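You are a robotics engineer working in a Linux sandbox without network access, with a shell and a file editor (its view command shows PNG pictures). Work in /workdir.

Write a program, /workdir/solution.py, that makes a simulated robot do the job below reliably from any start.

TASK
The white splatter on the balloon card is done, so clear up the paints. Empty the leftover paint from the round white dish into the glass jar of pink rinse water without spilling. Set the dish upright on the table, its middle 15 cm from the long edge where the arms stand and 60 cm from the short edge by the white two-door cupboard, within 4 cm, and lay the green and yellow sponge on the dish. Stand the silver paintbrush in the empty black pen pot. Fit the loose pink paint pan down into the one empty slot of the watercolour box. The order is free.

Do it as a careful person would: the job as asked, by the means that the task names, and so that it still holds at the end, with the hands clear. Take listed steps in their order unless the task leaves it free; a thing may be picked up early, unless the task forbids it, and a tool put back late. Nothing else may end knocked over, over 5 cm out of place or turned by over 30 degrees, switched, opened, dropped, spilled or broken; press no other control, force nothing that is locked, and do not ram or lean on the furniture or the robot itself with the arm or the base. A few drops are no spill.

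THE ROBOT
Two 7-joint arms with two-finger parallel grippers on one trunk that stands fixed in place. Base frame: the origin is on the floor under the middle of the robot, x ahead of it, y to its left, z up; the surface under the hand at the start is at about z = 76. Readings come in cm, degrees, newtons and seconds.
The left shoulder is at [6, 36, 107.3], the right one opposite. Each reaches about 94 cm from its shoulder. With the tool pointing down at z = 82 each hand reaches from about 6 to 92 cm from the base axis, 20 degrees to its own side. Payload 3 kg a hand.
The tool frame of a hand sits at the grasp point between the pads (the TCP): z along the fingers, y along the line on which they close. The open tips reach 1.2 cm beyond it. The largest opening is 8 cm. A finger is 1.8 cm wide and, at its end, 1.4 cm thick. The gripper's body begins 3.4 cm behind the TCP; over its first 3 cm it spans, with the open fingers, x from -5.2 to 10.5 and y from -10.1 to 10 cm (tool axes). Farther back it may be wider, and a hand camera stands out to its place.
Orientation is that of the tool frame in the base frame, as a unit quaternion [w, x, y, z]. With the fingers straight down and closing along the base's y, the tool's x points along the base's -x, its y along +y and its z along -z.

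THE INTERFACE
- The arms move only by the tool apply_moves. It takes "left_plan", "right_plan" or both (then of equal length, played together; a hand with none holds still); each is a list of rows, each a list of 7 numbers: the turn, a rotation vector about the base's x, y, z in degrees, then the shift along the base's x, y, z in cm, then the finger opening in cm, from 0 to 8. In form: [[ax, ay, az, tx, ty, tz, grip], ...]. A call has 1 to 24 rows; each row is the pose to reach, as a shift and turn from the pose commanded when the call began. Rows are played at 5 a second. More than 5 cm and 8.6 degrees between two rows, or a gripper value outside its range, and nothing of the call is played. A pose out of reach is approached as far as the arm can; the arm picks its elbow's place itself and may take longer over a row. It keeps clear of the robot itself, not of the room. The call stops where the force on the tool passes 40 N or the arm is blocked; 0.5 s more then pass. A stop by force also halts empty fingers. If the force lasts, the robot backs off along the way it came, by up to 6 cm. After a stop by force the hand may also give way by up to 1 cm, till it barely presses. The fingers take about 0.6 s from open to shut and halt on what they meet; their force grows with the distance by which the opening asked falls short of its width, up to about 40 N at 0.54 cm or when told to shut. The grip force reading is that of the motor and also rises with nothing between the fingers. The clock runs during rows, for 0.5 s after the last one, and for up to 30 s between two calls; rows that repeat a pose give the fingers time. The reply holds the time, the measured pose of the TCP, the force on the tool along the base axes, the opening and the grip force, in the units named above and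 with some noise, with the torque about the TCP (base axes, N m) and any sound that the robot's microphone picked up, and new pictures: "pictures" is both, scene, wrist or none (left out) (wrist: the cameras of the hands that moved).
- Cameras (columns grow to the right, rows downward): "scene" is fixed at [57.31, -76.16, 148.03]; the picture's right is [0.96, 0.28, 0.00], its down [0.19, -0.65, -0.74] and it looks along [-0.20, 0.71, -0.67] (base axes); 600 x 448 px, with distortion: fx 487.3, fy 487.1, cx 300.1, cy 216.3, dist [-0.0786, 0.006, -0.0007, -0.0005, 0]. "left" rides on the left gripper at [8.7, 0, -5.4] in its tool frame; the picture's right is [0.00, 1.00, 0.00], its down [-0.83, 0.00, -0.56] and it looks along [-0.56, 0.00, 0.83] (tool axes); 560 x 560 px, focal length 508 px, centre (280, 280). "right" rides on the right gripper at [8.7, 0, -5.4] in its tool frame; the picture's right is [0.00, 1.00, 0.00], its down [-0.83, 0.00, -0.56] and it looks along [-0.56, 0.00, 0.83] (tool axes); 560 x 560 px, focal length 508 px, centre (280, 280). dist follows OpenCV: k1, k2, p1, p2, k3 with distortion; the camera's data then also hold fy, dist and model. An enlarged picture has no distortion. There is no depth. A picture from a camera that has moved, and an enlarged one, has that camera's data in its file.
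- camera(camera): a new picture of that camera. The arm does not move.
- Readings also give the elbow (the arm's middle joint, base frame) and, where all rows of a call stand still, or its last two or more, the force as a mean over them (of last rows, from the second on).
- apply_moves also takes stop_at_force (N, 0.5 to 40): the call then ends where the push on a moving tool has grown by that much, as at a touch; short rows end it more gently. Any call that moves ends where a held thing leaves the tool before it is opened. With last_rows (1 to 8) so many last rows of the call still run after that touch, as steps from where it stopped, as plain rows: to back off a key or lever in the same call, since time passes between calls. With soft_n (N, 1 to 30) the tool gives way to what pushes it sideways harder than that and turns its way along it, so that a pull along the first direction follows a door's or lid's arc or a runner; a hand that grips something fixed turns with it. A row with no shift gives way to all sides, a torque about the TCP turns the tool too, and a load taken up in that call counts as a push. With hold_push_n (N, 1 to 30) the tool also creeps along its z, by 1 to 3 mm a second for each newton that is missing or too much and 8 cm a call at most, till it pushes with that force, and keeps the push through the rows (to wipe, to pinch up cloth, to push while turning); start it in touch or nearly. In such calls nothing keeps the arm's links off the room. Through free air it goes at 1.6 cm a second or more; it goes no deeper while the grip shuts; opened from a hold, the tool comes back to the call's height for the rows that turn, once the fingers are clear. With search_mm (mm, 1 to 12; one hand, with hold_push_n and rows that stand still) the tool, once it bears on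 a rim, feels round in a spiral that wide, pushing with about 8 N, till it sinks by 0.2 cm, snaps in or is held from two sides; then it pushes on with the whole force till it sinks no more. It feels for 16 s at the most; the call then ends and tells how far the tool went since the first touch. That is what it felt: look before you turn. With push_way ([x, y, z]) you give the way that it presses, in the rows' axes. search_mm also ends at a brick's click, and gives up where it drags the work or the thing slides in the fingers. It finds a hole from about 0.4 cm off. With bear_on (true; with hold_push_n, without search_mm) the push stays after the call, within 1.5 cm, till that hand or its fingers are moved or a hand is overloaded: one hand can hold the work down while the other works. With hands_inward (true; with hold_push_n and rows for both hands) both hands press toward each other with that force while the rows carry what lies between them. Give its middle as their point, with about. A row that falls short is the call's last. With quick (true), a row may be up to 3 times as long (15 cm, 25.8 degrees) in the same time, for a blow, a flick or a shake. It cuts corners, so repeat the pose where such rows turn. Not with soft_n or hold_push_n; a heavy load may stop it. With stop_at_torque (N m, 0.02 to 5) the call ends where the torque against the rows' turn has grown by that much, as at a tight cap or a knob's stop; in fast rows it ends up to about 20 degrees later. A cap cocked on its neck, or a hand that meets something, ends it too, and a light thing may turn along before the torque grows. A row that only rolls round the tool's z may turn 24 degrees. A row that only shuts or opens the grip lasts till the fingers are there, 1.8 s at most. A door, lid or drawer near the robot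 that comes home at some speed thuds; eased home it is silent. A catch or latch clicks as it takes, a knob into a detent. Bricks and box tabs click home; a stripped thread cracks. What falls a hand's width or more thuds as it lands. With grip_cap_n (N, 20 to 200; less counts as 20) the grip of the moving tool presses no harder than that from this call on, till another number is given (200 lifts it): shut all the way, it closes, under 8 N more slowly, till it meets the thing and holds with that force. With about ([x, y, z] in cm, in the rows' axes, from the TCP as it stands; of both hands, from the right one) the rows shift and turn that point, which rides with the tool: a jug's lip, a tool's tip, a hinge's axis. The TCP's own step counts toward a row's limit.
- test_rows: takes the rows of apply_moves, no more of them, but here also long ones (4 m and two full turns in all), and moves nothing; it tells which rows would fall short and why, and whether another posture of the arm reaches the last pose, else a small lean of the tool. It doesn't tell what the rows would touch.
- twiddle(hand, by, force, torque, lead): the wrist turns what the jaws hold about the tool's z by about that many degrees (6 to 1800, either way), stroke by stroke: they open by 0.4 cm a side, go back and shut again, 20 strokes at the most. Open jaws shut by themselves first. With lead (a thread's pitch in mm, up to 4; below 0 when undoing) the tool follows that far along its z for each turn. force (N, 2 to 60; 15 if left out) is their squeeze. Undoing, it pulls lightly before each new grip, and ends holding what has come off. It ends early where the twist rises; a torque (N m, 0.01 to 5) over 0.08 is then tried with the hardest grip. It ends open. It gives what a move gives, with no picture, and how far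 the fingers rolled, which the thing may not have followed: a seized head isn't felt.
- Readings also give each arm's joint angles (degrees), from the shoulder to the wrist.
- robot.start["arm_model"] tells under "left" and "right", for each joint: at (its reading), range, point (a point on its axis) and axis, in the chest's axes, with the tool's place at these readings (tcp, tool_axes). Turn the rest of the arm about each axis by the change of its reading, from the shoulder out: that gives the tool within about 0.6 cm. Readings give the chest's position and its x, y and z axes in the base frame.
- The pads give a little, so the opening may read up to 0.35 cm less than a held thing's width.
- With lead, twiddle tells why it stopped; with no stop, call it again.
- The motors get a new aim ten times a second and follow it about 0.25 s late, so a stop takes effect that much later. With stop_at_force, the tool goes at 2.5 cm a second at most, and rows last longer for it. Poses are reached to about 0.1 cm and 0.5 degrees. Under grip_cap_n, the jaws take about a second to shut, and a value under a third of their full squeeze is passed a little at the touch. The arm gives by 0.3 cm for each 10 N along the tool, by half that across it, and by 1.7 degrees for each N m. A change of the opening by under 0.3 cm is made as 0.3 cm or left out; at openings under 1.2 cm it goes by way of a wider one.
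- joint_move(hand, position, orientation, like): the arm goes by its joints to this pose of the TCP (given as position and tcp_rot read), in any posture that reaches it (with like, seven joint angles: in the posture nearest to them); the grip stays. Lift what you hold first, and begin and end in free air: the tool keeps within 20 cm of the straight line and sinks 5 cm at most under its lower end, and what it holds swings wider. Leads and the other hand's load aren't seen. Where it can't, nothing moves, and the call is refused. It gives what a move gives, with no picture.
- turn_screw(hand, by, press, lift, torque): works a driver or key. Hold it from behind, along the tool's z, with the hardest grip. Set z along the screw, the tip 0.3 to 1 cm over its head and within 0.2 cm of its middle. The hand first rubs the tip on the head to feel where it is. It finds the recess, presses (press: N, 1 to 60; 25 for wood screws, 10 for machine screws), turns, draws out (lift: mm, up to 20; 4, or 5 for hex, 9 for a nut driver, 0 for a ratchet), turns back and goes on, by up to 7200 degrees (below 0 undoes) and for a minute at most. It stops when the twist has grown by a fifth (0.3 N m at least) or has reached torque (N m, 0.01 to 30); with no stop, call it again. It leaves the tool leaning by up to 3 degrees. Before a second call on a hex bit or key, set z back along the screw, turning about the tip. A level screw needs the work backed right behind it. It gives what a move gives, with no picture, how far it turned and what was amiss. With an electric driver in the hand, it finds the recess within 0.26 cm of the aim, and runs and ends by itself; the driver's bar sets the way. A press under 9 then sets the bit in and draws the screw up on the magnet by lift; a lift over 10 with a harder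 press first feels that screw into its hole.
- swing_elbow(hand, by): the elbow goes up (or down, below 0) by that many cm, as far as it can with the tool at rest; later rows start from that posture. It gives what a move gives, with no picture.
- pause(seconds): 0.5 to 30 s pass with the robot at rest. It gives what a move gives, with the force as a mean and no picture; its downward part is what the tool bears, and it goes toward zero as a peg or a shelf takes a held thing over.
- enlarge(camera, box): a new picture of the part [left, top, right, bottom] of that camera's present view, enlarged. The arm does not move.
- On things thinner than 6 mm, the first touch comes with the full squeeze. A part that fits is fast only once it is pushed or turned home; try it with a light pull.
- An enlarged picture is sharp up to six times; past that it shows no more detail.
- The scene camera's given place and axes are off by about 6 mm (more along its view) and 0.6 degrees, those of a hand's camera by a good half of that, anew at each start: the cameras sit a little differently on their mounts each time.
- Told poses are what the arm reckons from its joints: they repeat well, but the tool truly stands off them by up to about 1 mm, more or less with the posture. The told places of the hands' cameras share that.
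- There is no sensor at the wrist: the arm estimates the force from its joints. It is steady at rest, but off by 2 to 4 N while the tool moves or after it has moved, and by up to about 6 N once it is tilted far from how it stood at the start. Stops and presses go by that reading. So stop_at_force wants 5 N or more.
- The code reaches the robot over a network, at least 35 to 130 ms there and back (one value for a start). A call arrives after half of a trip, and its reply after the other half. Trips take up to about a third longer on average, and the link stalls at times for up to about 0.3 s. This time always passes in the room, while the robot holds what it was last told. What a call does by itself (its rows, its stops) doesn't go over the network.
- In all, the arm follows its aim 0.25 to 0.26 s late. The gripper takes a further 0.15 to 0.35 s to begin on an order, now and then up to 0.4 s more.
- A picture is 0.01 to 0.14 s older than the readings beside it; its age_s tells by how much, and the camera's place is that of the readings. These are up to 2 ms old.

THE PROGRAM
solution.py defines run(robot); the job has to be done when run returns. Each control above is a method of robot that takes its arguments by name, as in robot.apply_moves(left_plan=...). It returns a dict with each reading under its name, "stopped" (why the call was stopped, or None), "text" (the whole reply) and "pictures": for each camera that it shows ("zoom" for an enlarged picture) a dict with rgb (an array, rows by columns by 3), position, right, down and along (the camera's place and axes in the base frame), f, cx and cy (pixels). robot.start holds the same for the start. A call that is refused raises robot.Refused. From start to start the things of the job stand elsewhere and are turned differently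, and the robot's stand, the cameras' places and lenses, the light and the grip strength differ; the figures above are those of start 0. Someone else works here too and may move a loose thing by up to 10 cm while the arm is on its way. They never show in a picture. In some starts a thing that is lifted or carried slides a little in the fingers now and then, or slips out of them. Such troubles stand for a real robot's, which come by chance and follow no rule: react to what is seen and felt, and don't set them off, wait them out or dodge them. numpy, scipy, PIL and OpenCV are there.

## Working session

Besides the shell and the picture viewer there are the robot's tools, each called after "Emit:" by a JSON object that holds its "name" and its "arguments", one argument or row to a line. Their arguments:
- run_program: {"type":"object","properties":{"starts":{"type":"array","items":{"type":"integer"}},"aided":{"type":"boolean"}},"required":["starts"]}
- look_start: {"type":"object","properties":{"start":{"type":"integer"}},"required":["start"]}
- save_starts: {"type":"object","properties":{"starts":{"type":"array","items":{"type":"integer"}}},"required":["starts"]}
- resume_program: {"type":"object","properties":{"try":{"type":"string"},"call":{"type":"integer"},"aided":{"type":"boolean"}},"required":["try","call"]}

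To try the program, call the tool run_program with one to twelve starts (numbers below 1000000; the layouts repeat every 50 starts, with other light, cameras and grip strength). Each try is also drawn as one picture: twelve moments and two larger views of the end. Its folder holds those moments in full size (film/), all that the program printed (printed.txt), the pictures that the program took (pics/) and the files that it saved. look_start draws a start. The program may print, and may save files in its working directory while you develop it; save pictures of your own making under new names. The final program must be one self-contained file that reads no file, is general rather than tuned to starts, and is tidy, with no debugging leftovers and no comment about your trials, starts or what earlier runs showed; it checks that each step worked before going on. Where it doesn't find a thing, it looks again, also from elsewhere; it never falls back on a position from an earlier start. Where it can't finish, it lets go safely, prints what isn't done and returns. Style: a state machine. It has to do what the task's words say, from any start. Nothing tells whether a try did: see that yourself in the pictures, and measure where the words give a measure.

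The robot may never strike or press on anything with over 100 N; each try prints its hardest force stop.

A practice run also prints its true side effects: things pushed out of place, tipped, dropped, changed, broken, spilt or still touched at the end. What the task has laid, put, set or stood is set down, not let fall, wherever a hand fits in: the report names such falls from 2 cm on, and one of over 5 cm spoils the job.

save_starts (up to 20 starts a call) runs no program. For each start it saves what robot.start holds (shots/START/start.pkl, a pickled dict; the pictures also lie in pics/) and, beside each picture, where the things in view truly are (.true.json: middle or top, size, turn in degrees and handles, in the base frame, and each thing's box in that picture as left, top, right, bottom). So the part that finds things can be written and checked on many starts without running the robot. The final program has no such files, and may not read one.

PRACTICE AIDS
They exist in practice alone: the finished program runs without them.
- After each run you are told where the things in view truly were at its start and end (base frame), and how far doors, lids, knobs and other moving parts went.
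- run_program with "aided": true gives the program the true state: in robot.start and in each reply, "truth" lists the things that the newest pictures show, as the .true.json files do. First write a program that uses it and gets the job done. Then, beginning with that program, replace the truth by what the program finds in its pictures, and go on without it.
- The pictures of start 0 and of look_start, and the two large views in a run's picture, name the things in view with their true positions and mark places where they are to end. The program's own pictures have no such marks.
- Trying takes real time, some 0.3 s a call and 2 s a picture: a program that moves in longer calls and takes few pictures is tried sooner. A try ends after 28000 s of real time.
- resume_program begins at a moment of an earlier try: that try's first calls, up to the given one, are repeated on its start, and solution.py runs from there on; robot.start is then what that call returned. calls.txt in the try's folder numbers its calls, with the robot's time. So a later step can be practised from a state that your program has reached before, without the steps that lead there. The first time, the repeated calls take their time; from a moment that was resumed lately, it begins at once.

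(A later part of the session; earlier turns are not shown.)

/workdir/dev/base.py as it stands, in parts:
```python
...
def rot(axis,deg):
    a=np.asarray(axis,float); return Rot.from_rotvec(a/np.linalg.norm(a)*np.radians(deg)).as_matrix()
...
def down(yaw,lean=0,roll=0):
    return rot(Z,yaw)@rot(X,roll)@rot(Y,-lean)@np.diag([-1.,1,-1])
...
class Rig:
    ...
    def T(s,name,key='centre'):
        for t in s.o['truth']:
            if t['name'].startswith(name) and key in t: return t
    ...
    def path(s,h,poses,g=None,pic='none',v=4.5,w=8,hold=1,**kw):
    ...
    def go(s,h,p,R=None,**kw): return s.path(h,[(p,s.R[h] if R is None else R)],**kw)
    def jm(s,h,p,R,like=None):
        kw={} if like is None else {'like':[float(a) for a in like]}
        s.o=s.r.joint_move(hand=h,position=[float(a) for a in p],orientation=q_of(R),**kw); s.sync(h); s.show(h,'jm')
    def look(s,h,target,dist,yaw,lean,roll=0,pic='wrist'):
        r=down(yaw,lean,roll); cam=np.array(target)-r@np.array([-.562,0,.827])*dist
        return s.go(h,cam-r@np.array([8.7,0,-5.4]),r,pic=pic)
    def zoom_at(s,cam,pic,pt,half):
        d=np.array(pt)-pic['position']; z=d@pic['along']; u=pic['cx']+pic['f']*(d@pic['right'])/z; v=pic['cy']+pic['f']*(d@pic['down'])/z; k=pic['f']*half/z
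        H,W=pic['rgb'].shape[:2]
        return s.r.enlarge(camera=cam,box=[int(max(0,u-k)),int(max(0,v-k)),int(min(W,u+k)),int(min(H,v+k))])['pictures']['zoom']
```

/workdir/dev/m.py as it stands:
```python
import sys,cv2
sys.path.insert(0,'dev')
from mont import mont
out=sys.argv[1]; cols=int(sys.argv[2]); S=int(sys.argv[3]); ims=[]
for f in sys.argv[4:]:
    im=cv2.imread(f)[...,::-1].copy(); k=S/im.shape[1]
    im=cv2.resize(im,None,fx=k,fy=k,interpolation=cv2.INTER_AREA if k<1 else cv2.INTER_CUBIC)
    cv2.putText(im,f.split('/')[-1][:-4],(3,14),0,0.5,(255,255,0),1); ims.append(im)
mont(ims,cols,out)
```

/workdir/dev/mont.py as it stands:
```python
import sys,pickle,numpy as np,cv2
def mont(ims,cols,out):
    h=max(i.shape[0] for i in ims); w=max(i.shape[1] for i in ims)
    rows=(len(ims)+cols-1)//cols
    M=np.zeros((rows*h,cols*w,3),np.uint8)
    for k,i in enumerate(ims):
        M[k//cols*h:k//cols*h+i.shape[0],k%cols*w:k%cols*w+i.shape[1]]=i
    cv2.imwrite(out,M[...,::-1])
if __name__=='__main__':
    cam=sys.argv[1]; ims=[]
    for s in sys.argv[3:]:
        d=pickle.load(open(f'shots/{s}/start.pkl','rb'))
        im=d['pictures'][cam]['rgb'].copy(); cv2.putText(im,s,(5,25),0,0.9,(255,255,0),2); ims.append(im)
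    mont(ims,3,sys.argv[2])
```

```bash
cd /workdir; cat > dev/e4.py <<'E'
def run(robot):
    g=Rig(robot); h='right'
    slot=g.T('slot','top'); s=np.array(slot['top'])+[0,0,1.1]; pan=np.array(g.T('rose')['centre'])+[0,0,.55]
    u=np.array([np.cos(np.radians(30)),.5,0]); v=np.cross(Z,u)
    g.go('left',[35,50,120],down(30))
    o=g.look(h,pan,20,92,-34); g.zoom_at(h,o['pictures'][h],pan,3.5)
    g.go(h,[60,-10,95],down(150,-34))
    o=g.look(h,s,20,210,-34); g.zoom_at(h,o['pictures'][h],s,3.8)
    for a,b in[(1.65,2.75),(-1.65,2.75),(1.65,-2.75),(-1.65,-2.75)]:
        o=g.look(h,s+a*u+b*v,18,210,-34); g.zoom_at(h,o['pictures'][h],s+a*u+b*v,1.6)
    c=np.array([62.3,6.2,77.9])
    o=g.look(h,c,36,210,-34)
    o=g.look(h,s,18,210,-10); g.zoom_at(h,o['pictures'][h],s,3.8)
    g.go(h,[55,-10,100],down(120,-10))
    for yaw,lean in[(30,-10),(30,10),(120,0),(-30,-10),(-60,0)]:
        o=g.look(h,s-4*u,30,yaw,lean)
E
cat dev/base.py dev/e4.py > solution.py
```

```text
(no output)
```

Emit:
{"name": "run_program", "arguments": {
  "starts": [12],
  "aided": true
}}

```text
start 12: the program ran to its end; ended at 36 s after 23 calls; force stops 0; side effects: none; picture: runs/008_start12/film.png
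truly, at the start (base frame, cm): rose paint pan middle [51.5, -28.5, 76.6], turned 2.0 degrees; slot of the rose pan in the watercolour box top [73.6, 0.0, 76.8], turned -60.0 degrees; mixing dish middle [25.1, 2.2, 77.4], turned -21.0 degrees; rinsing jar middle [22.7, 23.7, 81.0], turned -37.0 degrees; craft table top [62.0, -15.0, 76.0], turned -90.0 degrees; round paintbrush middle [62.6, -15.2, 77.7], turned 90.0 degrees; pen pot top [51.7, 31.7, 76.4], turned 161.0 degrees; sponge middle [32.7, -19.3, 77.6]; pen pot middle [51.7, 31.7, 80.9], turned 161.0 degrees; cobalt paint pan middle [55.4, 14.9, 77.3], turned -60.0 degrees; ochre paint pan middle [51.7, 12.8, 77.3], turned -60.0 degrees; olive paint pan middle [59.0, 17.0, 77.3], turned -60.0 degrees; balloon card middle [59.6, -13.8, 76.0], turned -90.0 degrees; berry ink pad lid middle [78.8, -24.5, 77.3], turned -95.0 degrees; crimson paint pan middle [62.7, 19.0, 77.3], turned -60.0 degrees; berry ink pad middle [78.8, -24.5, 76.8], turned -95.0 degrees
truly, at the end (base frame, cm): rose paint pan middle [51.5, -28.5, 76.6], turned 2.0 degrees; slot of the rose pan in the watercolour box top [73.6, 0.0, 76.8], turned -60.0 degrees; mixing dish middle [25.1, 2.2, 77.4], turned -21.0 degrees; rinsing jar middle [22.7, 23.7, 81.0], turned -37.0 degrees; craft table top [62.0, -15.0, 76.0], turned -90.0 degrees; round paintbrush middle [62.6, -15.2, 77.7], turned 90.0 degrees; pen pot top [51.7, 31.7, 76.4], turned 161.0 degrees; sponge middle [32.7, -19.3, 77.6]; mint paint pan middle [67.2, 2.7, 77.4], turned -60.0 degrees; teal paint pan middle [64.5, 7.4, 77.4], turned -60.0 degrees; leaf green paint pan middle [70.8, 4.8, 77.4], turned -60.0 degrees; lemon paint pan middle [68.1, 9.5, 77.4], turned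 -60.0 degrees; indigo paint pan middle [63.5, 0.6, 77.4], turned -60.0 degrees; navy paint pan middle [60.8, 5.3, 77.4], turned -60.0 degrees; watercolour box middle [62.3, 6.2, 77.0], turned -60.0 degrees; sky blue paint pan middle [69.9, -2.1, 77.4], turned -60.0 degrees
 t 2.2 p [34.96, 50.04, 120.01] F [0.1, 0.9, -2.0] gap 7.99 0.1 q [-11.3, -44.1, -10.3, 138.3, -6.9, 85.2, 12.1] stop None
 t 5.5 p [51.33, -24.33, 87.85] F [1.9, -0.1, 2.5] gap 7.99 0.1 q [12.9, 13.2, 10.9, 133.2, -41.9, 56.2, -37.5] stop None
 t 8.0 p [60.01, -9.98, 95.01] F [1.7, 0.8, 0.1] gap 7.99 0.1 q [14.5, 14.2, 16.1, 123.6, -58.1, 39.7, -74.9] stop None
 t 10.4 p [70.07, -2.07, 88.5] F [0.0, 0.7, 0.2] gap 7.99 0.0 q [-1.4, 41.6, 26.9, 103.5, -62.5, 9.9, -136.3] stop None
 t 11.4 p [70.09, 1.15, 86.56] F [1.1, 1.5, 1.1] gap 7.99 0.0 q [3.9, 45.4, 24.4, 98.7, -64.3, 10.6, -132.5] stop None
 t 12.5 p [67.24, -0.49, 86.6] F [1.0, 1.1, 2.7] gap 7.99 0.0 q [5.1, 40.4, 20.7, 105.5, -69.0, 6.5, -125.8] stop None
 t 13.8 p [72.79, -3.59, 86.5] F [0.4, 1.0, 0.7] gap 7.99 0.1 q [-2.8, 46.7, 27.1, 98.6, -61.6, 10.0, -140.5] stop None
 t 14.9 p [70.04, -5.23, 86.57] F [-1.2, -1.0, 2.3] gap 7.99 0.1 q [-2.3, 41.7, 23.8, 105.4, -65.4, 5.8, -135.0] stop None
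 t 16.9 p [58.8, 4.15, 104.52] F [1.7, 2.3, 1.4] gap 7.99 0.0 q [-10.5, 15.8, 47.6, 119.7, -41.9, 19.5, -141.4] stop None
 t 19.1 p [73.41, -0.13, 87.4] F [0.3, 0.0, 0.9] gap 7.99 0.1 q [0.0, 54.5, 38.4, 78.9, -39.3, 49.4, -162.8] stop None
 t 22.3 p [55.0, -10.01, 99.94] F [1.7, -0.1, 0.9] gap 7.99 0.1 q [-2.2, 7.1, 33.3, 122.1, -17.2, 53.3, -78.6] stop None
 t 25.6 p [66.08, -4.31, 98.42] F [-0.6, 0.2, -1.2] gap 7.99 0.1 q [12.9, 35.8, 20.1, 80.1, -11.8, 76.6, 4.2] stop None
 t 27.0 p [60.29, -7.69, 95.62] F [1.0, 0.7, 1.5] gap 7.99 0.0 q [6.0, 15.8, 21.9, 120.2, -9.3, 35.5, 3.6] stop None
 t 30.2 p [74.24, -9.03, 97.27] F [-0.2, 0.6, -0.7] gap 7.99 0.0 q [-1.0, 43.3, 32.3, 75.5, -23.4, 67.6, -87.0] stop None
 t 34.8 p [66.12, 0.34, 98.43] F [1.2, 0.4, -1.4] gap 7.99 0.1 q [20.4, 36.0, 11.6, 79.3, 2.0, 70.6, 59.4] stop None
 t 36.4 p [66.08, 5.18, 97.38] F [-0.8, -1.4, -0.2] gap 7.99 0.2 q [31.4, 37.8, 4.0, 77.9, -2.6, 64.4, 95.8] stop None
```

```bash
cd /workdir; R=runs/008_start12; P=$R/pics; ls $P/*.png | tr '\n' ' ';  python3 dev/m.py view/a.png 3 560 $(ls $P/*zoom.png) $(ls $P/*right.png | sed -n '8p;10p')
```

```text
runs/008_start12/pics/000_left.png runs/008_start12/pics/000_right.png runs/008_start12/pics/000_scene.png runs/008_start12/pics/002_right.png runs/008_start12/pics/004_zoom.png runs/008_start12/pics/006_right.png runs/008_start12/pics/007_zoom.png runs/008_start12/pics/008_right.png runs/008_start12/pics/010_zoom.png runs/008_start12/pics/011_right.png runs/008_start12/pics/012_zoom.png runs/008_start12/pics/013_right.png runs/008_start12/pics/014_zoom.png runs/008_start12/pics/015_right.png runs/008_start12/pics/016_zoom.png runs/008_start12/pics/017_right.png runs/008_start12/pics/019_right.png runs/008_start12/pics/020_zoom.png runs/008_start12/pics/023_right.png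 runs/008_start12/pics/024_right.png runs/008_start12/pics/025_right.png runs/008_start12/pics/027_right.png runs/008_start12/pics/028_right.png 
```

View /workdir/view/a.png

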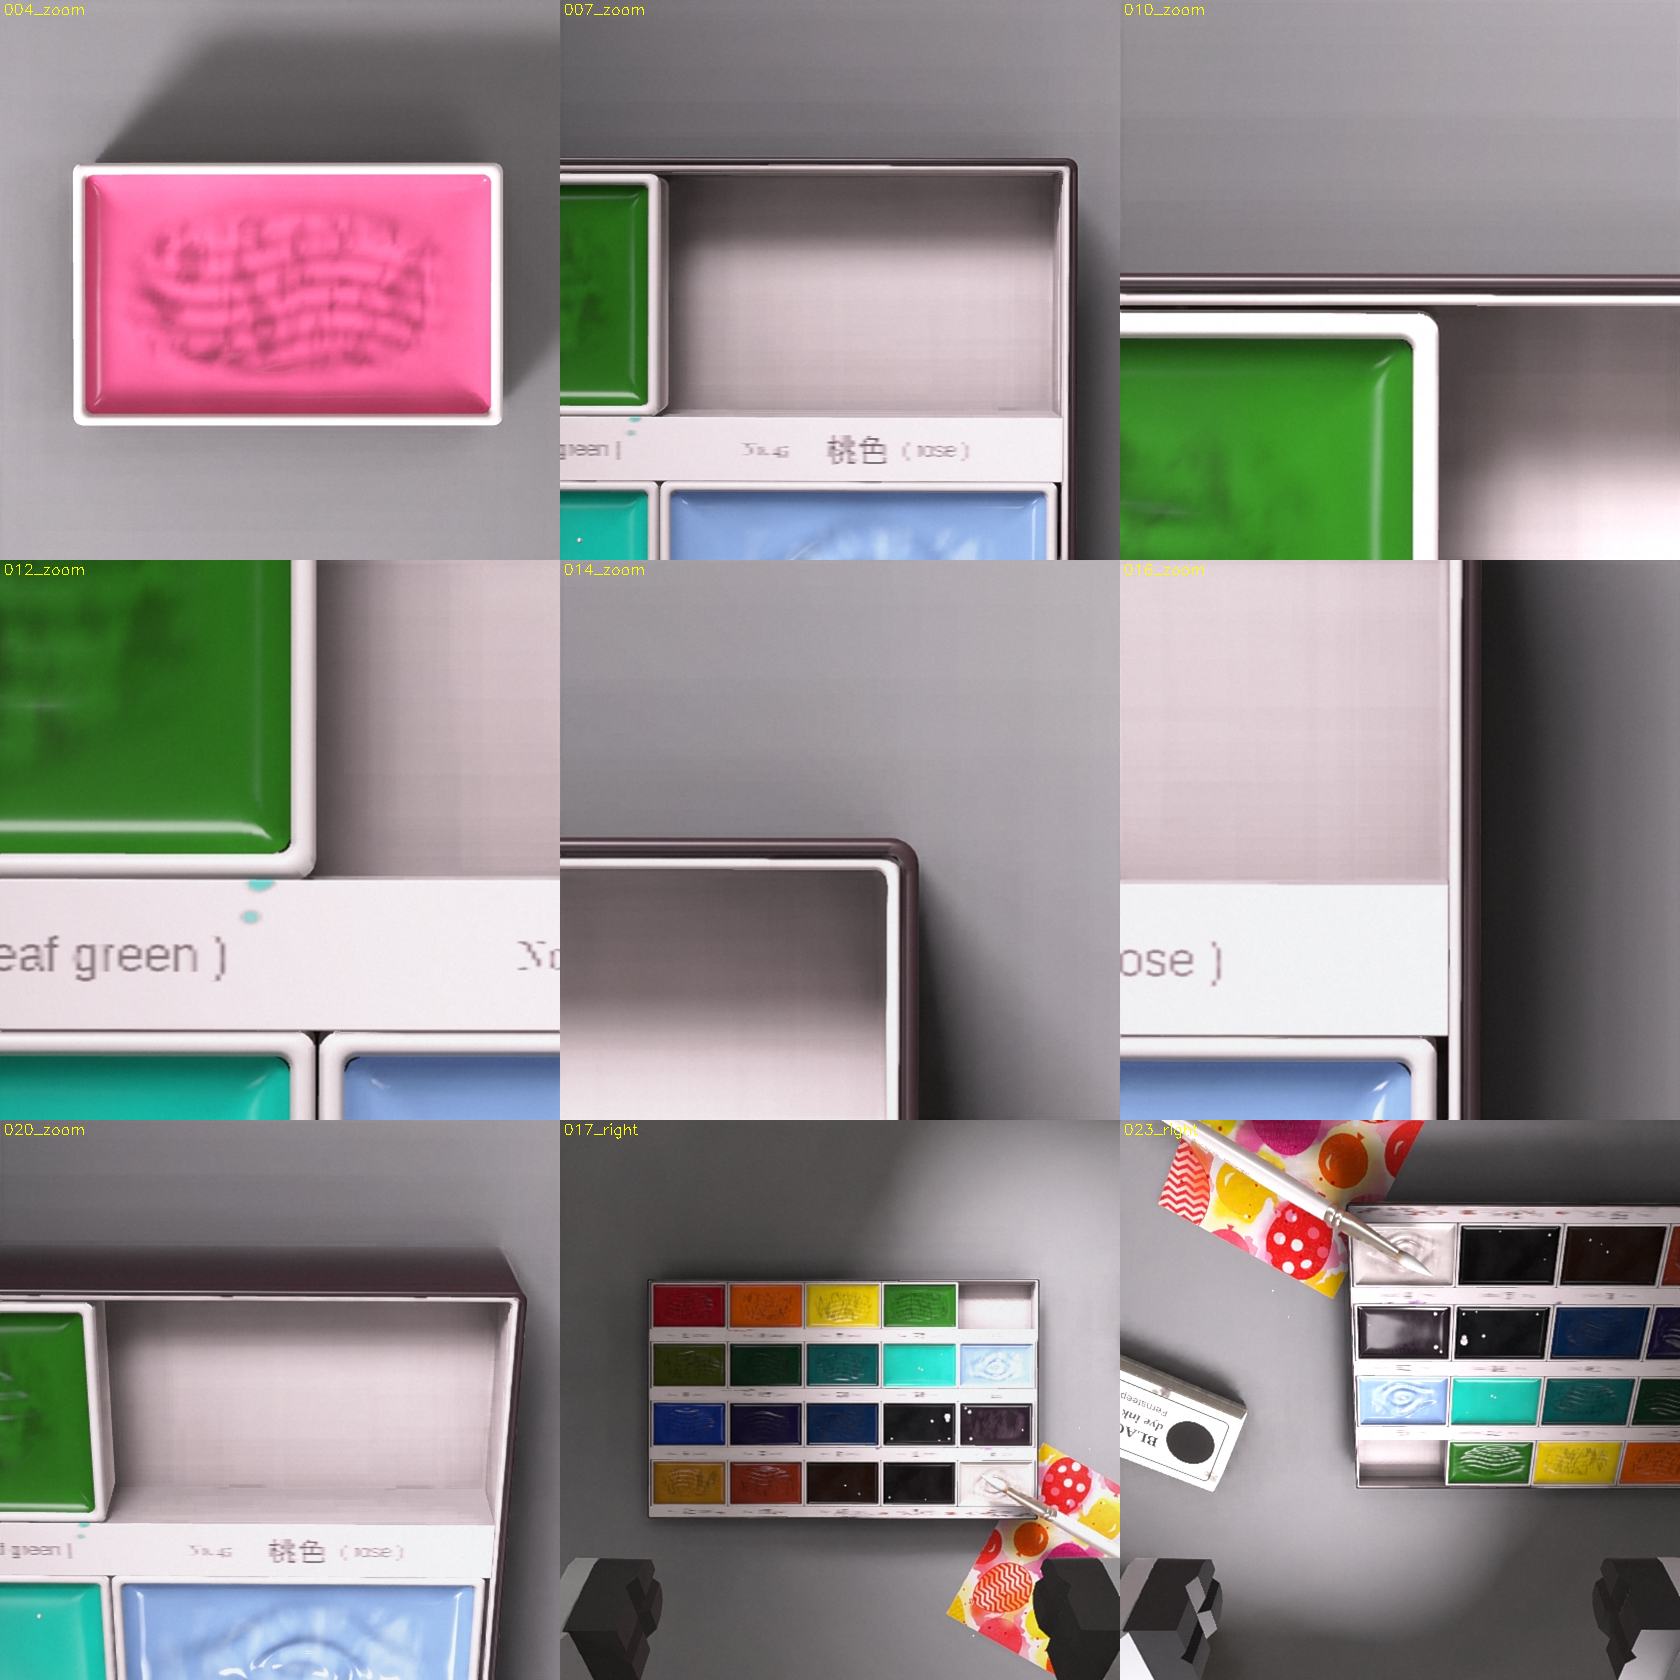

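```bash
cd /workdir; cat > dev/e3.py <<'E'
def run(robot):
    g=Rig(robot); h='right'; g.g[h]=0; g.show=lambda *a:None
    p0=g.P[h].copy(); R=g.R[h].copy(); u=np.array([np.cos(np.radians(30)),.5,0]); v=np.cross(Z,u)
    c0=np.array([73.47,-0.02,78.25])   # bottom centre of pan
    def pose(c,dR): return c+dR@(p0-c0),dR@R
    for a,b,w in [(0,0,0),(.08,0,0),(-.08,0,0),(0,.08,0),(0,-.08,0),(0,0,1),(0,0,-1),(.06,-.06,.5),(-.06,.06,-.5),(0,0,2),(0,0,0)]:
        s=np.array([73.58,0.02,77.95])+a*u+b*v
        W=rot(Z,w); T=W@rot(v,-5)@rot(u,-3)
        g.path(h,[pose(s+.2*u-.2*v+.5*Z,T)])
        g.path(h,[pose(s+.2*u-.2*v+.03*Z,T),pose(s-.07*u+.07*v+.03*Z,T)],v=.1,hold=0); f1=g.o[h+'_wrist_force']
        o=g.path(h,[pose(s-.07*u+.07*v-.15*Z,W@rot(v,-3)@rot(u,-2)),pose(s-.03*u+.03*v-.42*Z,W)],stop_at_force=12,v=.05,hold=2)
        t=g.T('rose'); e=np.array(o[h+'_position'])-p0
        print(a,b,w,f1,'end',round(e@u,3),round(e@v,3),round(e[2],2),o[h+'_wrist_force'],bool(o['stopped']),t['centre'],t['tilt'],g.T('leaf')['centre'],g.T('sky')['centre'])
        g.go(h,g.P[h]+[0,0,1],v=.3)
E
cat dev/base.py dev/e3.py > solution.py
```

```text
(no output)
```

Emit:
{"name": "resume_program", "arguments": {
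  "try": "runs/006_start12",
  "call": 13,
  "aided": true
}}

```text
start 12: the program ran to its end; ended at 111 s after 44 calls; force stops 0; side effects: pan rose is still touched; picture: runs/009_start12/film.png
truly, at the start (base frame, cm): rose paint pan middle [51.5, -28.5, 76.6], turned 2.0 degrees; slot of the rose pan in the watercolour box top [73.6, 0.0, 76.8], turned -60.0 degrees; mixing dish middle [25.1, 2.2, 77.4], turned -21.0 degrees; rinsing jar middle [22.7, 23.7, 81.0], turned -37.0 degrees; craft table top [62.0, -15.0, 76.0], turned -90.0 degrees; round paintbrush middle [62.6, -15.2, 77.7], turned 90.0 degrees; pen pot top [51.7, 31.7, 76.4], turned 161.0 degrees; sponge middle [32.7, -19.3, 77.6]; pen pot middle [51.7, 31.7, 80.9], turned 161.0 degrees; cobalt paint pan middle [55.4, 14.9, 77.3], turned -60.0 degrees; ochre paint pan middle [51.7, 12.8, 77.3], turned -60.0 degrees; olive paint pan middle [59.0, 17.0, 77.3], turned -60.0 degrees; balloon card middle [59.6, -13.8, 76.0], turned -90.0 degrees; berry ink pad lid middle [78.8, -24.5, 77.3], turned -95.0 degrees; crimson paint pan middle [62.7, 19.0, 77.3], turned -60.0 degrees; berry ink pad middle [78.8, -24.5, 76.8], turned -95.0 degrees
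truly, at the end (base frame, cm): rose paint pan middle [73.6, 0.0, 78.9], turned 121.0 degrees; slot of the rose pan in the watercolour box top [73.7, -0.1, 76.8], turned -59.0 degrees; rinsing jar middle [22.7, 23.7, 81.0], turned -37.0 degrees; craft table top [62.0, -15.0, 76.0], turned -90.0 degrees; round paintbrush middle [63.0, -15.7, 77.7], turned 88.0 degrees; pen pot top [51.7, 31.7, 76.4], turned 161.0 degrees; sponge middle [32.7, -19.3, 77.6]; sky blue paint pan middle [70.1, -2.2, 77.4], turned -59.0 degrees; leaf green paint pan middle [70.8, 4.7, 77.4], turned -59.0 degrees; mint paint pan middle [67.2, 2.4, 77.4], turned -59.0 degrees; purple paint pan middle [66.4, -4.4, 77.4], turned -59.0 degrees; white paint pan middle [62.8, -6.6, 77.4], turned -59.0 degrees; watercolour box middle [62.3, 5.9, 77.0], turned -59.0 degrees; black paint pan middle [60.0, -1.9, 77.4], turned -59.0 degrees; black ink pad lid middle [79.0, -14.0, 77.3], turned -86.0 degrees; black ink pad middle [79.0, -14.0, 76.8], turned -86.0 degrees
0 0 0 [2.1, 1.9, -0.5] end 0.037 0.025 -0.76 [1.2, 1.8, -0.5] False [73.5, 0.0, 78.1] 1 [70.8, 4.8, 77.4] [69.8, -2.1, 77.4]
0.08 0 0 [1.1, -0.1, -0.8] end 0.159 0.035 -0.36 [0.9, 0.7, 7.0] False [73.6, 0.1, 78.5] 2 [70.8, 4.8, 77.3] [69.8, -2.1, 77.4]
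-0.08 0 0 [2.1, 0.9, 2.4] end 0.063 0.01 -0.78 [-2.0, 1.0, 5.9] False [73.5, 0.0, 78.0] 2 [70.8, 4.8, 77.3] [69.9, -2.1, 77.4]
0 0.08 0 [1.5, 1.5, 2.6] end 0.026 0.066 -0.76 [0.0, 3.3, 3.2] False [73.5, 0.1, 78.0] 2 [70.8, 4.8, 77.3] [69.9, -2.2, 77.4]
0 -0.08 0 [2.2, -0.4, 3.1] end 0.125 -0.084 -0.49 [-2.8, 1.5, 8.5] False [73.7, 0.0, 78.4] 5 [70.7, 4.8, 77.3] [69.9, -2.2, 77.4]
0 0 1 [1.8, 0.2, 8.9] end 0.071 0.063 -0.82 [0.3, 1.6, 6.6] False [73.5, 0.1, 78.1] 5 [70.8, 4.9, 77.3] [70.0, -2.1, 77.4]
0 0 -1 [-0.9, 1.9, 2.4] end 0.055 0.015 -0.78 [-3.9, 1.0, 7.5] False [73.6, 0.0, 78.1] 5 [70.8, 4.8, 77.3] [70.0, -2.2, 77.4]
0.06 -0.06 0.5 [0.9, 1.1, 3.4] end 0.195 -0.043 -0.56 [-2.3, 0.7, 9.2] False [73.7, 0.1, 78.3] 7 [70.9, 4.8, 77.3] [70.0, -2.2, 77.4]
-0.06 0.06 -0.5 [4.5, -0.9, 0.1] end -0.059 0.057 -0.79 [-3.2, 0.3, 6.0] False [73.4, 0.0, 78.1] 6 [70.8, 4.8, 77.3] [69.8, -2.2, 77.4]
0 0 2 [3.2, 1.2, 2.7] end 0.169 0.053 -0.77 [1.4, 1.4, 5.6] False [73.6, 0.1, 78.1] 6 [70.8, 4.8, 77.3] [70.1, -2.1, 77.4]
0 0 0 [1.0, -1.0, 0.4] end 0.036 0.002 -0.75 [-1.2, -0.9, 6.1] False [73.6, 0.0, 78.1] 6 [70.7, 4.7, 77.3] [70.0, -2.2, 77.4]
```

```bash
cd /workdir; cat > dev/e5.py <<'E'
def run(robot):
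    g=Rig(robot); h='right'
    d=np.array(g.T('mixing')['centre']); d[2]=76; j=np.array(g.T('rinsing')['centre']); j[2]=86
    g.go('left',[35,55,120],down(30))
    az=lambda a:np.array([np.cos(np.radians(a)),np.sin(np.radians(a)),0])
    er=az(-90); el=az(0)    # grip side, lip side
    G=20; z=-np.cos(np.radians(G))*Z-np.sin(np.radians(G))*er; x=-el; R=np.c_[x,np.cross(z,x),z]
    R=R@rot(Y,-10); print(R)
    p=d+4.12*er+2.55*Z
    g.jm(h,p-z*15,R)
    g.go(h,p-z*4,R,g=2.4,pic='wrist')
    g.go(h,p,R,pic='wrist',stop_at_force=8)
    g.go(h,p,R,g=0,hold=7,grip_cap_n=200,pic='wrist'); print(g.T('mixing'))
    g.go(h,p+4*Z,R,pic='wrist',v=1); print(g.T('mixing'))
    lip=d+4.2*el+2.7*Z
    def pose(L,t):
        D=rot(np.cross(Z,el),t); return L+D@(p-lip),D@R
    g.path(h,[(p+14*Z,R),pose(j-1.2*el+4.5*Z,0)],v=2,pic='both'); print(g.T('mixing'))
    sc=robot.start['pictures']['scene']
    for t in (20,35,45,55,65,75,85,100):
        g.path(h,[pose(j-1.2*el+max(1.5,4.5-t/20)*Z,t)],w=3,pic='wrist'); print(t,g.T('mixing')); g.zoom_at('scene',sc,j+2*Z,10)
    g.o=robot.pause(seconds=3); robot.camera(camera='right')
    g.path(h,[pose(j-1.2*el+2.5*Z,50),pose(j-1.2*el+4.5*Z,0)],w=5,pic='both'); print(g.T('mixing'))
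    goal=np.array([33,5,76.]); q=p-d+goal
    g.path(h,[(q+14*Z,R),(q+1*Z,R)],v=3); print(g.T('mixing'))
    g.go(h,q-.5*Z,R,v=.15,stop_at_force=5); print(g.T('mixing'))
    g.go(h,g.P[h],g=2.4,hold=4); print(g.T('mixing'))
    g.go(h,g.P[h]-8*z,pic='wrist'); print(g.T('mixing'))
    sp=g.T('sponge'); print(sp); c=np.array(sp['corners']); e=c[1]-c[0]; print(np.linalg.norm(c[1]-c[0]),np.linalg.norm(c[2]-c[1]))
    yaw=(np.degrees(np.arctan2(e[1],e[0]))+90+90)%180-90; R=down(yaw); s=np.array(sp['centre'])
    g.go(h,s+12*Z,R,g=8,pic='wrist')
    g.go(h,s+4*Z,R,pic='wrist')
    g.go(h,s+.6*Z,R,pic='wrist',stop_at_force=8)
    for w in (5.6,5.2,4.8): g.go(h,s+.6*Z,R,g=w,hold=4,pic='wrist')
    g.go(h,s+8*Z,R,pic='wrist'); print(g.T('sponge'))
    g.go(h,goal+8*Z,R,pic='wrist'); print(g.T('sponge'))
    g.go(h,goal+4.6*Z,R,pic='wrist',v=.3,stop_at_force=5); print(g.T('sponge'))
    g.go(h,g.P[h],g=8,hold=4); print(g.T('sponge'))
    g.go(h,g.P[h]+10*Z,pic='both'); print(g.T('sponge'))
E
cat dev/base.py dev/e5.py > solution.py
```

```text
(no output)
```

Emit:
{"name": "run_program", "arguments": {
  "starts": [3],
  "aided": true
}}

```text
start 3: the program crashed; ended at 48 s after 30 calls; force stops 0; side effects: none; picture: runs/010_start3/film.png
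truly, at the start (base frame, cm): rose paint pan middle [43.5, -18.4, 76.6], turned -131.0 degrees; slot of the rose pan in the watercolour box top [73.6, -5.0, 76.8], turned -60.0 degrees; mixing dish middle [38.5, 0.1, 77.4], turned 134.0 degrees; rinsing jar middle [36.0, 30.1, 81.0], turned -95.0 degrees; craft table top [62.0, -20.0, 76.0], turned -90.0 degrees; round paintbrush middle [62.6, -20.2, 77.7], turned 90.0 degrees; sponge middle [33.0, -17.2, 77.6]; pen pot middle [62.3, 24.6, 80.9], turned -99.0 degrees; cobalt paint pan middle [55.4, 9.9, 77.3], turned -60.0 degrees; ochre paint pan middle [51.7, 7.8, 77.3], turned -60.0 degrees; olive paint pan middle [59.0, 12.0, 77.3], turned -60.0 degrees; crimson paint pan middle [62.7, 14.0, 77.3], turned -60.0 degrees; violet paint pan middle [58.1, 5.1, 77.4], turned -60.0 degrees; rust paint pan middle [54.4, 3.0, 77.4], turned -60.0 degrees; pine paint pan middle [61.7, 7.2, 77.4], turned -60.0 degrees; balloon card middle [59.6, -18.8, 76.0], turned -90.0 degrees
truly, at the end (base frame, cm): rose paint pan middle [43.5, -18.4, 76.6], turned -131.0 degrees; slot of the rose pan in the watercolour box top [73.6, -5.0, 76.8], turned -60.0 degrees; mixing dish middle [33.4, 4.6, 77.4], turned 127.0 degrees; rinsing jar middle [36.0, 30.1, 81.0], turned -95.0 degrees; craft table top [62.0, -20.0, 76.0], turned -90.0 degrees; round paintbrush middle [62.6, -20.2, 77.7], turned 90.0 degrees; pen pot top [62.3, 24.6, 76.4], turned -99.0 degrees; sponge middle [33.0, -17.2, 77.6]; ochre paint pan middle [51.7, 7.8, 77.3], turned -60.0 degrees; rust paint pan middle [54.4, 3.0, 77.4], turned -60.0 degrees; sepia paint pan middle [57.1, -1.7, 77.4], turned -60.0 degrees; cobalt paint pan middle [55.4, 9.9,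 77.3], turned -60.0 degrees; violet paint pan middle [58.1, 5.1, 77.4], turned -60.0 degrees; black paint pan middle [59.8, -6.5, 77.4], turned -60.0 degrees; navy paint pan middle [60.8, 0.3, 77.4], turned -60.0 degrees; watercolour box middle [62.3, 1.2, 77.0], turned -60.0 degrees
{'name': 'mixing dish', 'centre': [32.6, 29.6, 91.3], 'size': [8.6, 8.4, 2.7], 'yaw': 102.0, 'tilt': 86, 'foot_top_z': [85.2, 97.3]}
 t 31.5 p [35.39, 25.86, 91.41] F [-2.3, -1.1, -1.9] gap 0.36 24.4 q [20.8, 73.1, 44.9, 66.3, 37.3, 91.4, 63.5] stop None
100 {'name': 'mixing dish', 'centre': [33.7, 29.6, 91.7], 'size': [8.6, 8.4, 2.7], 'yaw': 88.0, 'tilt': 100, 'foot_top_z': [85.5, 97.8]}
 t 40.3 p [30.59, 25.9, 90.18] F [0.1, -1.2, -0.6] gap 0.3 25.1 q [60.9, 26.3, 6.8, 116.8, -15.7, 16.1, 82.7] stop None
{'name': 'mixing dish', 'centre': [31.0, 29.7, 88.3], 'size': [8.6, 8.4, 2.7], 'yaw': 127.0, 'tilt': 9, 'foot_top_z': [86.1, 90.5]}
 t 43.9 p [32.99, 0.85, 79.42] F [1.1, -0.6, 1.5] gap 0.3 25.4 q [19.4, 28.8, 41.2, 150.3, 45.5, -21.2, 9.0] stop None
{'name': 'mixing dish', 'centre': [33.3, 4.6, 77.7], 'size': [8.6, 8.4, 2.7], 'yaw': 127.0, 'tilt': 7, 'foot_top_z': [75.6, 79.7]}
 t 45.2 p [33.04, 0.87, 79.37] F [0.0, 0.3, 2.2] gap 0.3 25.4 q [17.9, 29.5, 42.1, 150.6, 44.0, -21.9, 9.4] stop stopped in row 4 (right hand): the force on the tool changed by as much as was asked; the commanded pose now lies on the row's line, as far along as the tool got
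    > stopped in row 4 (right hand): the force on the tool changed by as much as was asked; the commanded pose now lies on the row's line, as far along as the tool got
{'name': 'mixing dish', 'centre': [33.4, 4.7, 77.6], 'size': [8.6, 8.4, 2.7], 'yaw': 127.0, 'tilt': 7, 'foot_top_z': [75.7, 79.6]}
 t 47.2 p [33.05, 0.88, 79.28] F [1.1, 0.4, 0.6] gap 2.4 0.0 q [19.7, 28.9, 40.7, 150.1, 45.3, -20.8, 8.8] stop None
{'name': 'mixing dish', 'centre': [33.4, 4.6, 77.4], 'size': [8.6, 8.4, 2.7], 'yaw': 127.0, 'tilt': 0, 'foot_top_z': [76.0, 78.7]}
 t 48.4 p [33.04, -1.9, 86.82] F [1.7, -0.1, -1.0] gap 2.4 0.1 q [6.1, 7.4, 53.8, 157.6, 49.7, -5.5, 10.0] stop None
{'name': 'mixing dish', 'centre': [33.4, 4.6, 77.4], 'size': [8.6, 8.4, 2.7], 'yaw': 127.0, 'tilt': 0, 'foot_top_z': [76.0, 78.7]}
None
Traceback (most recent call last):
  File "solution.py", line 105, in run
    sp=g.T('sponge'); print(sp); c=np.array(sp['corners']); e=c[1]-c[0]; print(np.linalg.norm(c[1]-c[0]),np.linalg.norm(c[2]-c[1]))
                                            ~~^^^^^^^^^^^
TypeError: 'NoneType' object is not subscriptable
```

```bash
cd /workdir; R=runs/010_start3; P=$R/pics; head -32 $R/printed.txt | cut -c1-200; ls $P/*.png | xargs -n1 basename | tr '\n' ' ';  python3 dev/m.py view/a.png 5 336 $(ls $P/*right.png | sed -n '2,16p') $(ls $P/*zoom.png) $(ls $P/*scene.png | tail -2)
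```

```text
 t 2.6 p [34.97, 55.02, 119.99] F [1.6, 2.1, -0.3] gap 8.0 0.0 q [-10.1, -40.8, -16.6, 135.3, -11.0, 84.3, 8.4] stop None
[[-0.98480775  0.          0.17364818]
 [ 0.05939117  0.93969262  0.33682409]
 [-0.16317591  0.34202014 -0.92541658]]
jm t 4.7 p [38.48, -9.07, 92.62] F [1.0, 0.2, 0.5] gap 8.0 0.1 q [2.1, -12.5, 44.3, 158.8, 61.3, 16.5, -8.1] stop None
 t 6.1 p [38.52, -5.46, 82.31] F [0.0, 0.4, -1.1] gap 2.36 0.0 q [-9.0, 29.6, 60.9, 148.0, 72.0, -19.5, -29.6] stop None
 t 8.4 p [38.51, -4.1, 78.59] F [0.9, -0.6, 1.4] gap 2.36 0.0 q [-5.0, 39.9, 56.1, 146.3, 59.9, -26.8, -22.4] stop None
 t 10.6 p [38.5, -3.96, 78.76] F [0.8, -2.1, 4.7] gap 0.42 25.3 q [-4.8, 39.0, 55.6, 147.1, 57.2, -26.2, -19.5] stop None
{'name': 'mixing dish', 'centre': [38.6, -0.1, 77.4], 'size': [8.6, 8.4, 2.7], 'yaw': 131.0, 'tilt': 1, 'foot_top_z': [75.9, 78.9]}
 t 12.2 p [38.58, -4.1, 82.35] F [0.2, -0.4, -2.2] gap 0.36 24.7 q [2.6, 24.1, 50.7, 147.3, 69.4, -13.8, -22.0] stop None
{'name': 'mixing dish', 'centre': [38.7, -0.3, 80.6], 'size': [8.6, 8.4, 2.7], 'yaw': 132.0, 'tilt': 7, 'foot_top_z': [78.5, 82.8]}
 t 17.3 p [30.57, 25.88, 90.14] F [1.7, -1.8, -1.5] gap 0.36 24.8 q [58.4, 26.5, 9.1, 116.8, -19.1, 16.1, 85.2] stop None
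{'name': 'mixing dish', 'centre': [30.8, 29.6, 88.4], 'size': [8.6, 8.4, 2.7], 'yaw': 132.0, 'tilt': 8, 'foot_top_z': [86.3, 90.6]}
 t 19.5 p [30.86, 25.96, 90.56] F [-0.7, -1.2, -1.9] gap 0.36 25.3 q [39.0, 30.5, 28.8, 111.4, 5.6, 28.2, 63.5] stop None
20 {'name': 'mixing dish', 'centre': [30.4, 29.7, 88.9], 'size': [8.6, 8.4, 2.7], 'yaw': 132.0, 'tilt': 22, 'foot_top_z': [85.6, 92.2]}
 t 21.4 p [31.3, 25.88, 90.78] F [-0.2, -1.8, -1.2] gap 0.36 24.8 q [30.1, 35.9, 36.3, 105.2, 16.0, 40.1, 56.0] stop None
35 {'name': 'mixing dish', 'centre': [30.5, 29.6, 89.3], 'size': [8.6, 8.4, 2.7], 'yaw': 129.0, 'tilt': 36, 'foot_top_z': [84.8, 93.9]}
 t 23.0 p [31.74, 25.92, 90.91] F [1.0, -2.0, -0.9] gap 0.36 25.4 q [26.5, 40.4, 38.8, 100.2, 20.6, 48.5, 53.8] stop None
45 {'name': 'mixing dish', 'centre': [30.6, 29.7, 89.6], 'size': [8.6, 8.4, 2.7], 'yaw': 126.0, 'tilt': 46, 'foot_top_z': [84.4, 94.8]}
 t 24.7 p [32.34, 25.89, 90.85] F [-0.1, -2.5, -0.8] gap 0.36 25.0 q [24.0, 45.6, 40.3, 94.7, 24.0, 57.0, 53.2] stop None
55 {'name': 'mixing dish', 'centre': [31.0, 29.7, 89.8], 'size': [8.6, 8.4, 2.7], 'yaw': 122.0, 'tilt': 56, 'foot_top_z': [84.1, 95.5]}
 t 26.4 p [32.92, 25.91, 91.0] F [-1.4, -2.0, -1.4] gap 0.36 24.4 q [22.5, 51.1, 41.2, 88.7, 26.8, 65.4, 54.1] stop None
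65 {'name': 'mixing dish', 'centre': [31.4, 29.7, 90.2], 'size': [8.6, 8.4, 2.7], 'yaw': 116.0, 'tilt': 66, 'foot_top_z': [84.2, 96.2]}
 t 28.0 p [33.57, 25.96, 91.36] F [-2.5, -1.5, -1.0] gap 0.36 24.3 q [21.3, 57.0, 42.3, 82.6, 29.8, 73.4, 55.6] stop None
75 {'name': 'mixing dish', 'centre': [32.0, 29.7, 90.9], 'size': [8.6, 8.4, 2.7], 'yaw': 109.0, 'tilt': 76, 'foot_top_z': [84.7, 97.0]}
 t 29.6 p [34.31, 25.87, 91.45] F [-0.5, -1.9, -1.5] gap 0.36 25.1 q [20.7, 63.2, 43.2, 76.2, 32.6, 81.0, 58.1] stop None
85 {'name': 'mixing dish', 'centre': [32.6, 29.6, 91.3], 'size': [8.6, 8.4, 2.7], 'yaw': 102.0, 'tilt': 86, 'foot_top_z': [85.2, 97.3]}
 t 31.5 p [35.39, 25.86, 91.41] F [-2.3, -1.1, -1.9] gap 0.36 24.4 q [20.8, 73.1, 44.9, 66.3, 37.3, 91.4, 63.5] stop None
100 {'name': 'mixing dish', 'centre': [33.7, 29.6, 91.7], 'size': [8.6, 8.4, 2.7], 'yaw': 88.0, 'tilt': 100, 'foot_top_z': [85.5, 97.8]}
 t 40.3 p [30.59, 25.9, 90.18] F [0.1, -1.2, -0.6] gap 0.3 25.1 q [60.9, 26.3, 6.8, 116.8, -15.7, 16.1, 82.7] stop None
{'name': 'mixing dish', 'centre': [31.0, 29.7, 88.3], 'size': [8.6, 8.4, 2.7], 'yaw': 127.0, 'tilt': 9, 'foot_top_z': [86.1, 90.5]}
 t 43.9 p [32.99, 0.85, 79.42] F [1.1, -0.6, 1.5] gap 0.3 25.4 q [19.4, 28.8, 41.2, 150.3, 45.5, -21.2, 9.0] stop None
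000_left.png 000_right.png 000_scene.png 003_right.png 005_right.png 006_right.png 007_right.png 009_right.png 009_scene.png 010_right.png 011_zoom.png 012_right.png 013_zoom.png 014_right.png 016_zoom.png 017_right.png 018_zoom.png 019_right.png 020_zoom.png 021_right.png 023_zoom.png 024_right.png 025_zoom.png 026_right.png 027_zoom.png 030_right.png 031_right.png 031_scene.png 036_right.png 
```

View /workdir/view/a.png

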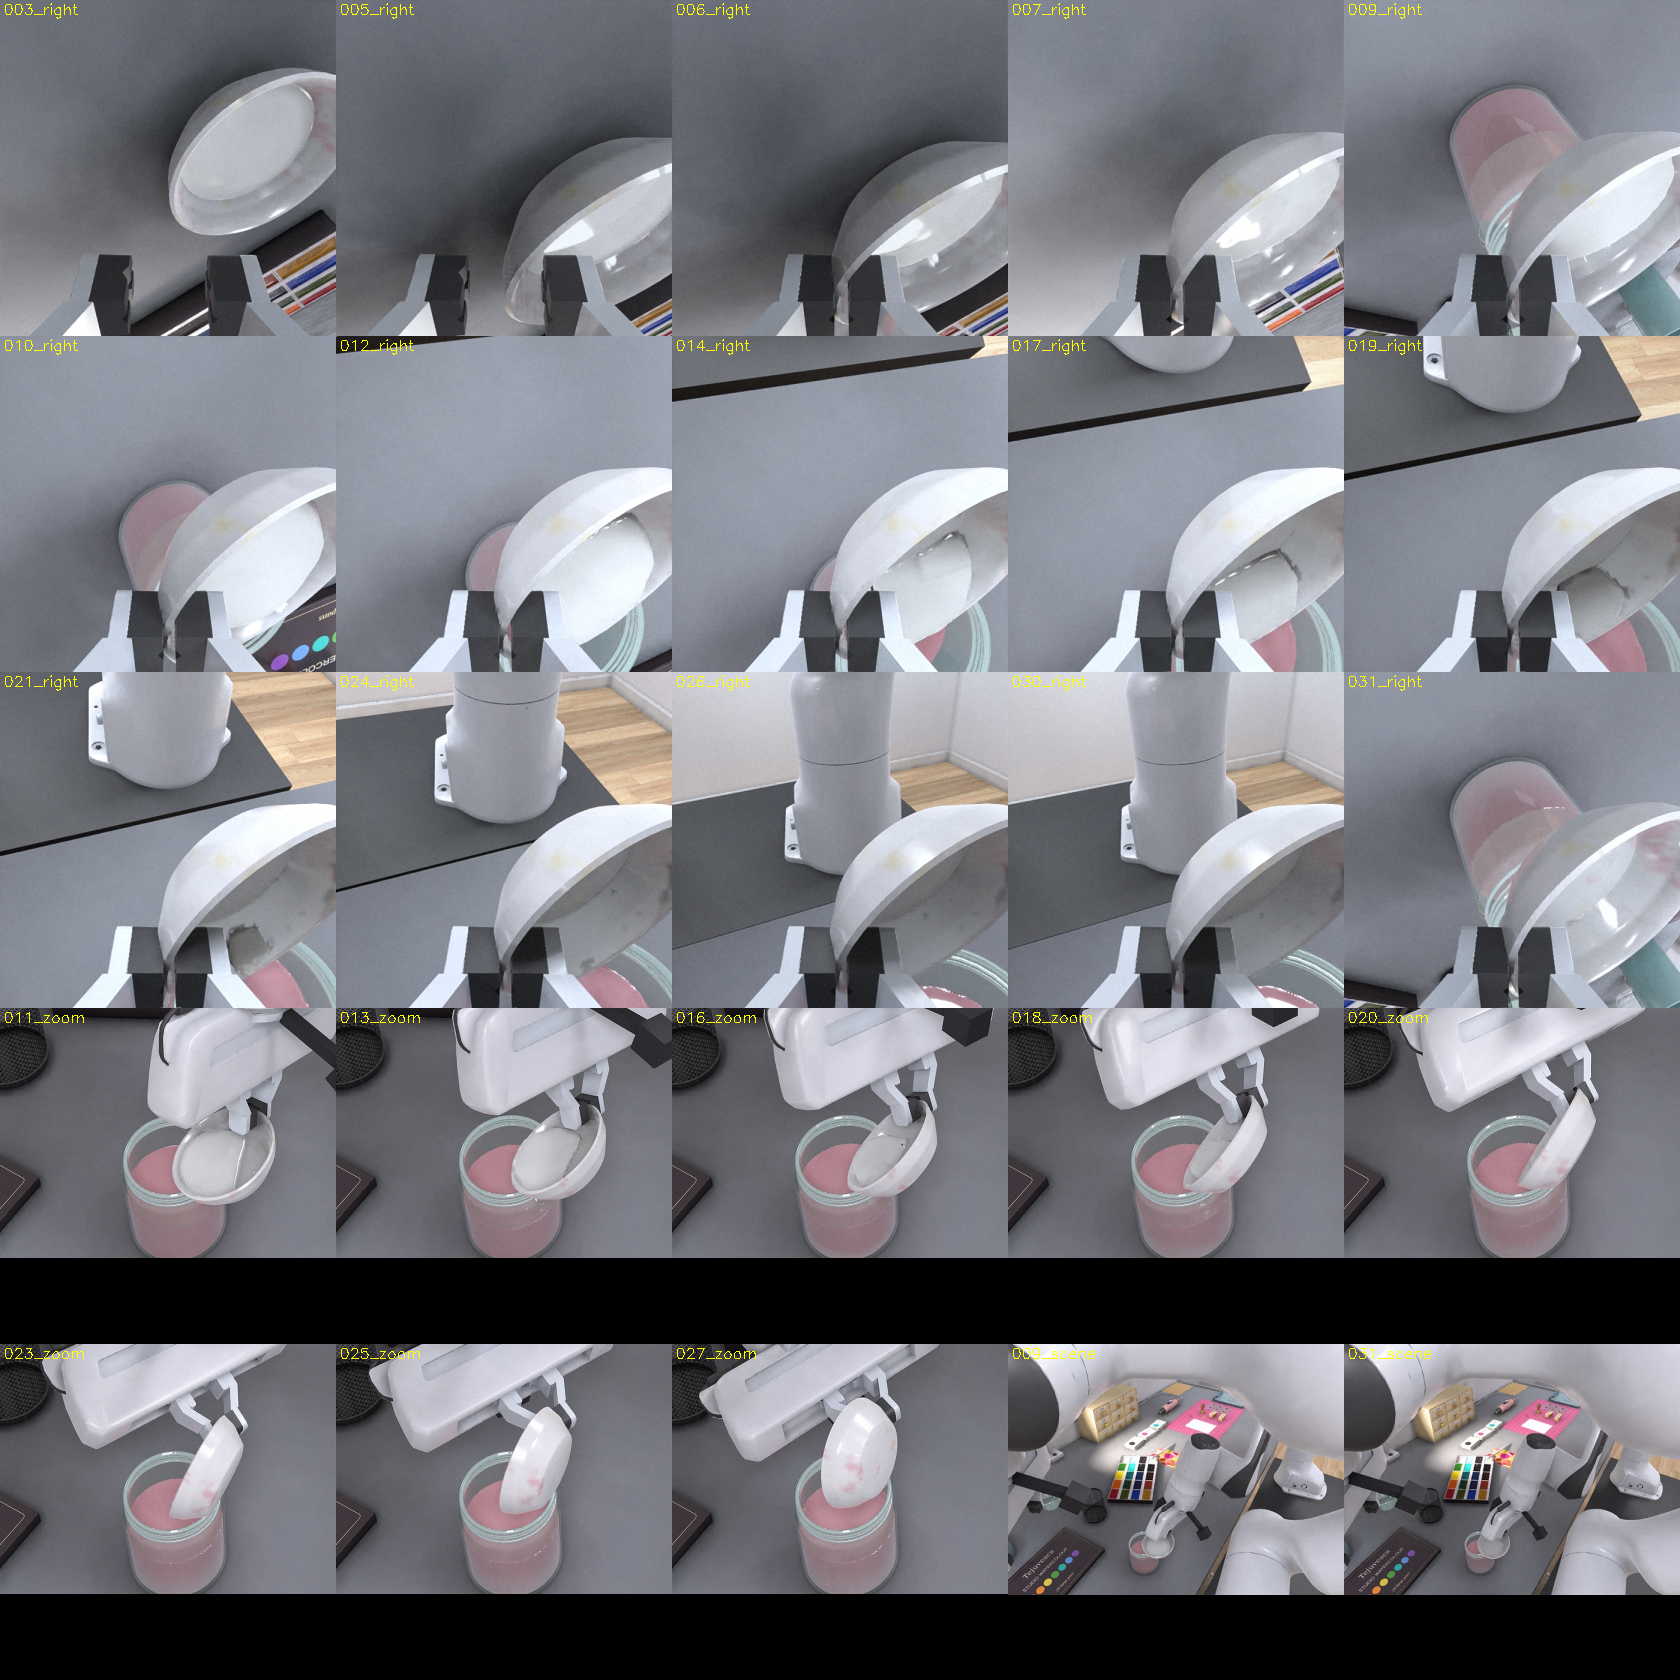

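```bash
cd /workdir; cat > dev/e6.py <<'E'
def run(robot):
    g=Rig(robot); seen={}
    def note(o):
        for t in o['truth']:
            if 'pan' not in t['name']: seen[t['name']+str('top' in t)]=t
    g.go('right',[35,-55,120],down(-30))
    for p,yaw,lean in [([45,10,125],0,20),([45,40,125],0,10),([40,50,125],45,10),([35,45,125],90,0),([45,20,110],0,45),([45,45,110],-20,45)]:
        note(g.go('left',p,down(yaw,lean),pic='wrist'))
    g.go('left',[35,55,120],down(30))
    for p,yaw,lean in [([45,-10,125],0,20),([45,-45,125],0,10),([40,-50,125],-45,0),([45,-20,110],20,45),([55,-25,110],70,45),([55,-25,110],100,45)]:
        note(g.go('right',p,down(yaw,lean),pic='wrist'))
    for t in seen.values(): print(t)
E
cat dev/base.py dev/e6.py > solution.py
```

```text
(no output)
```

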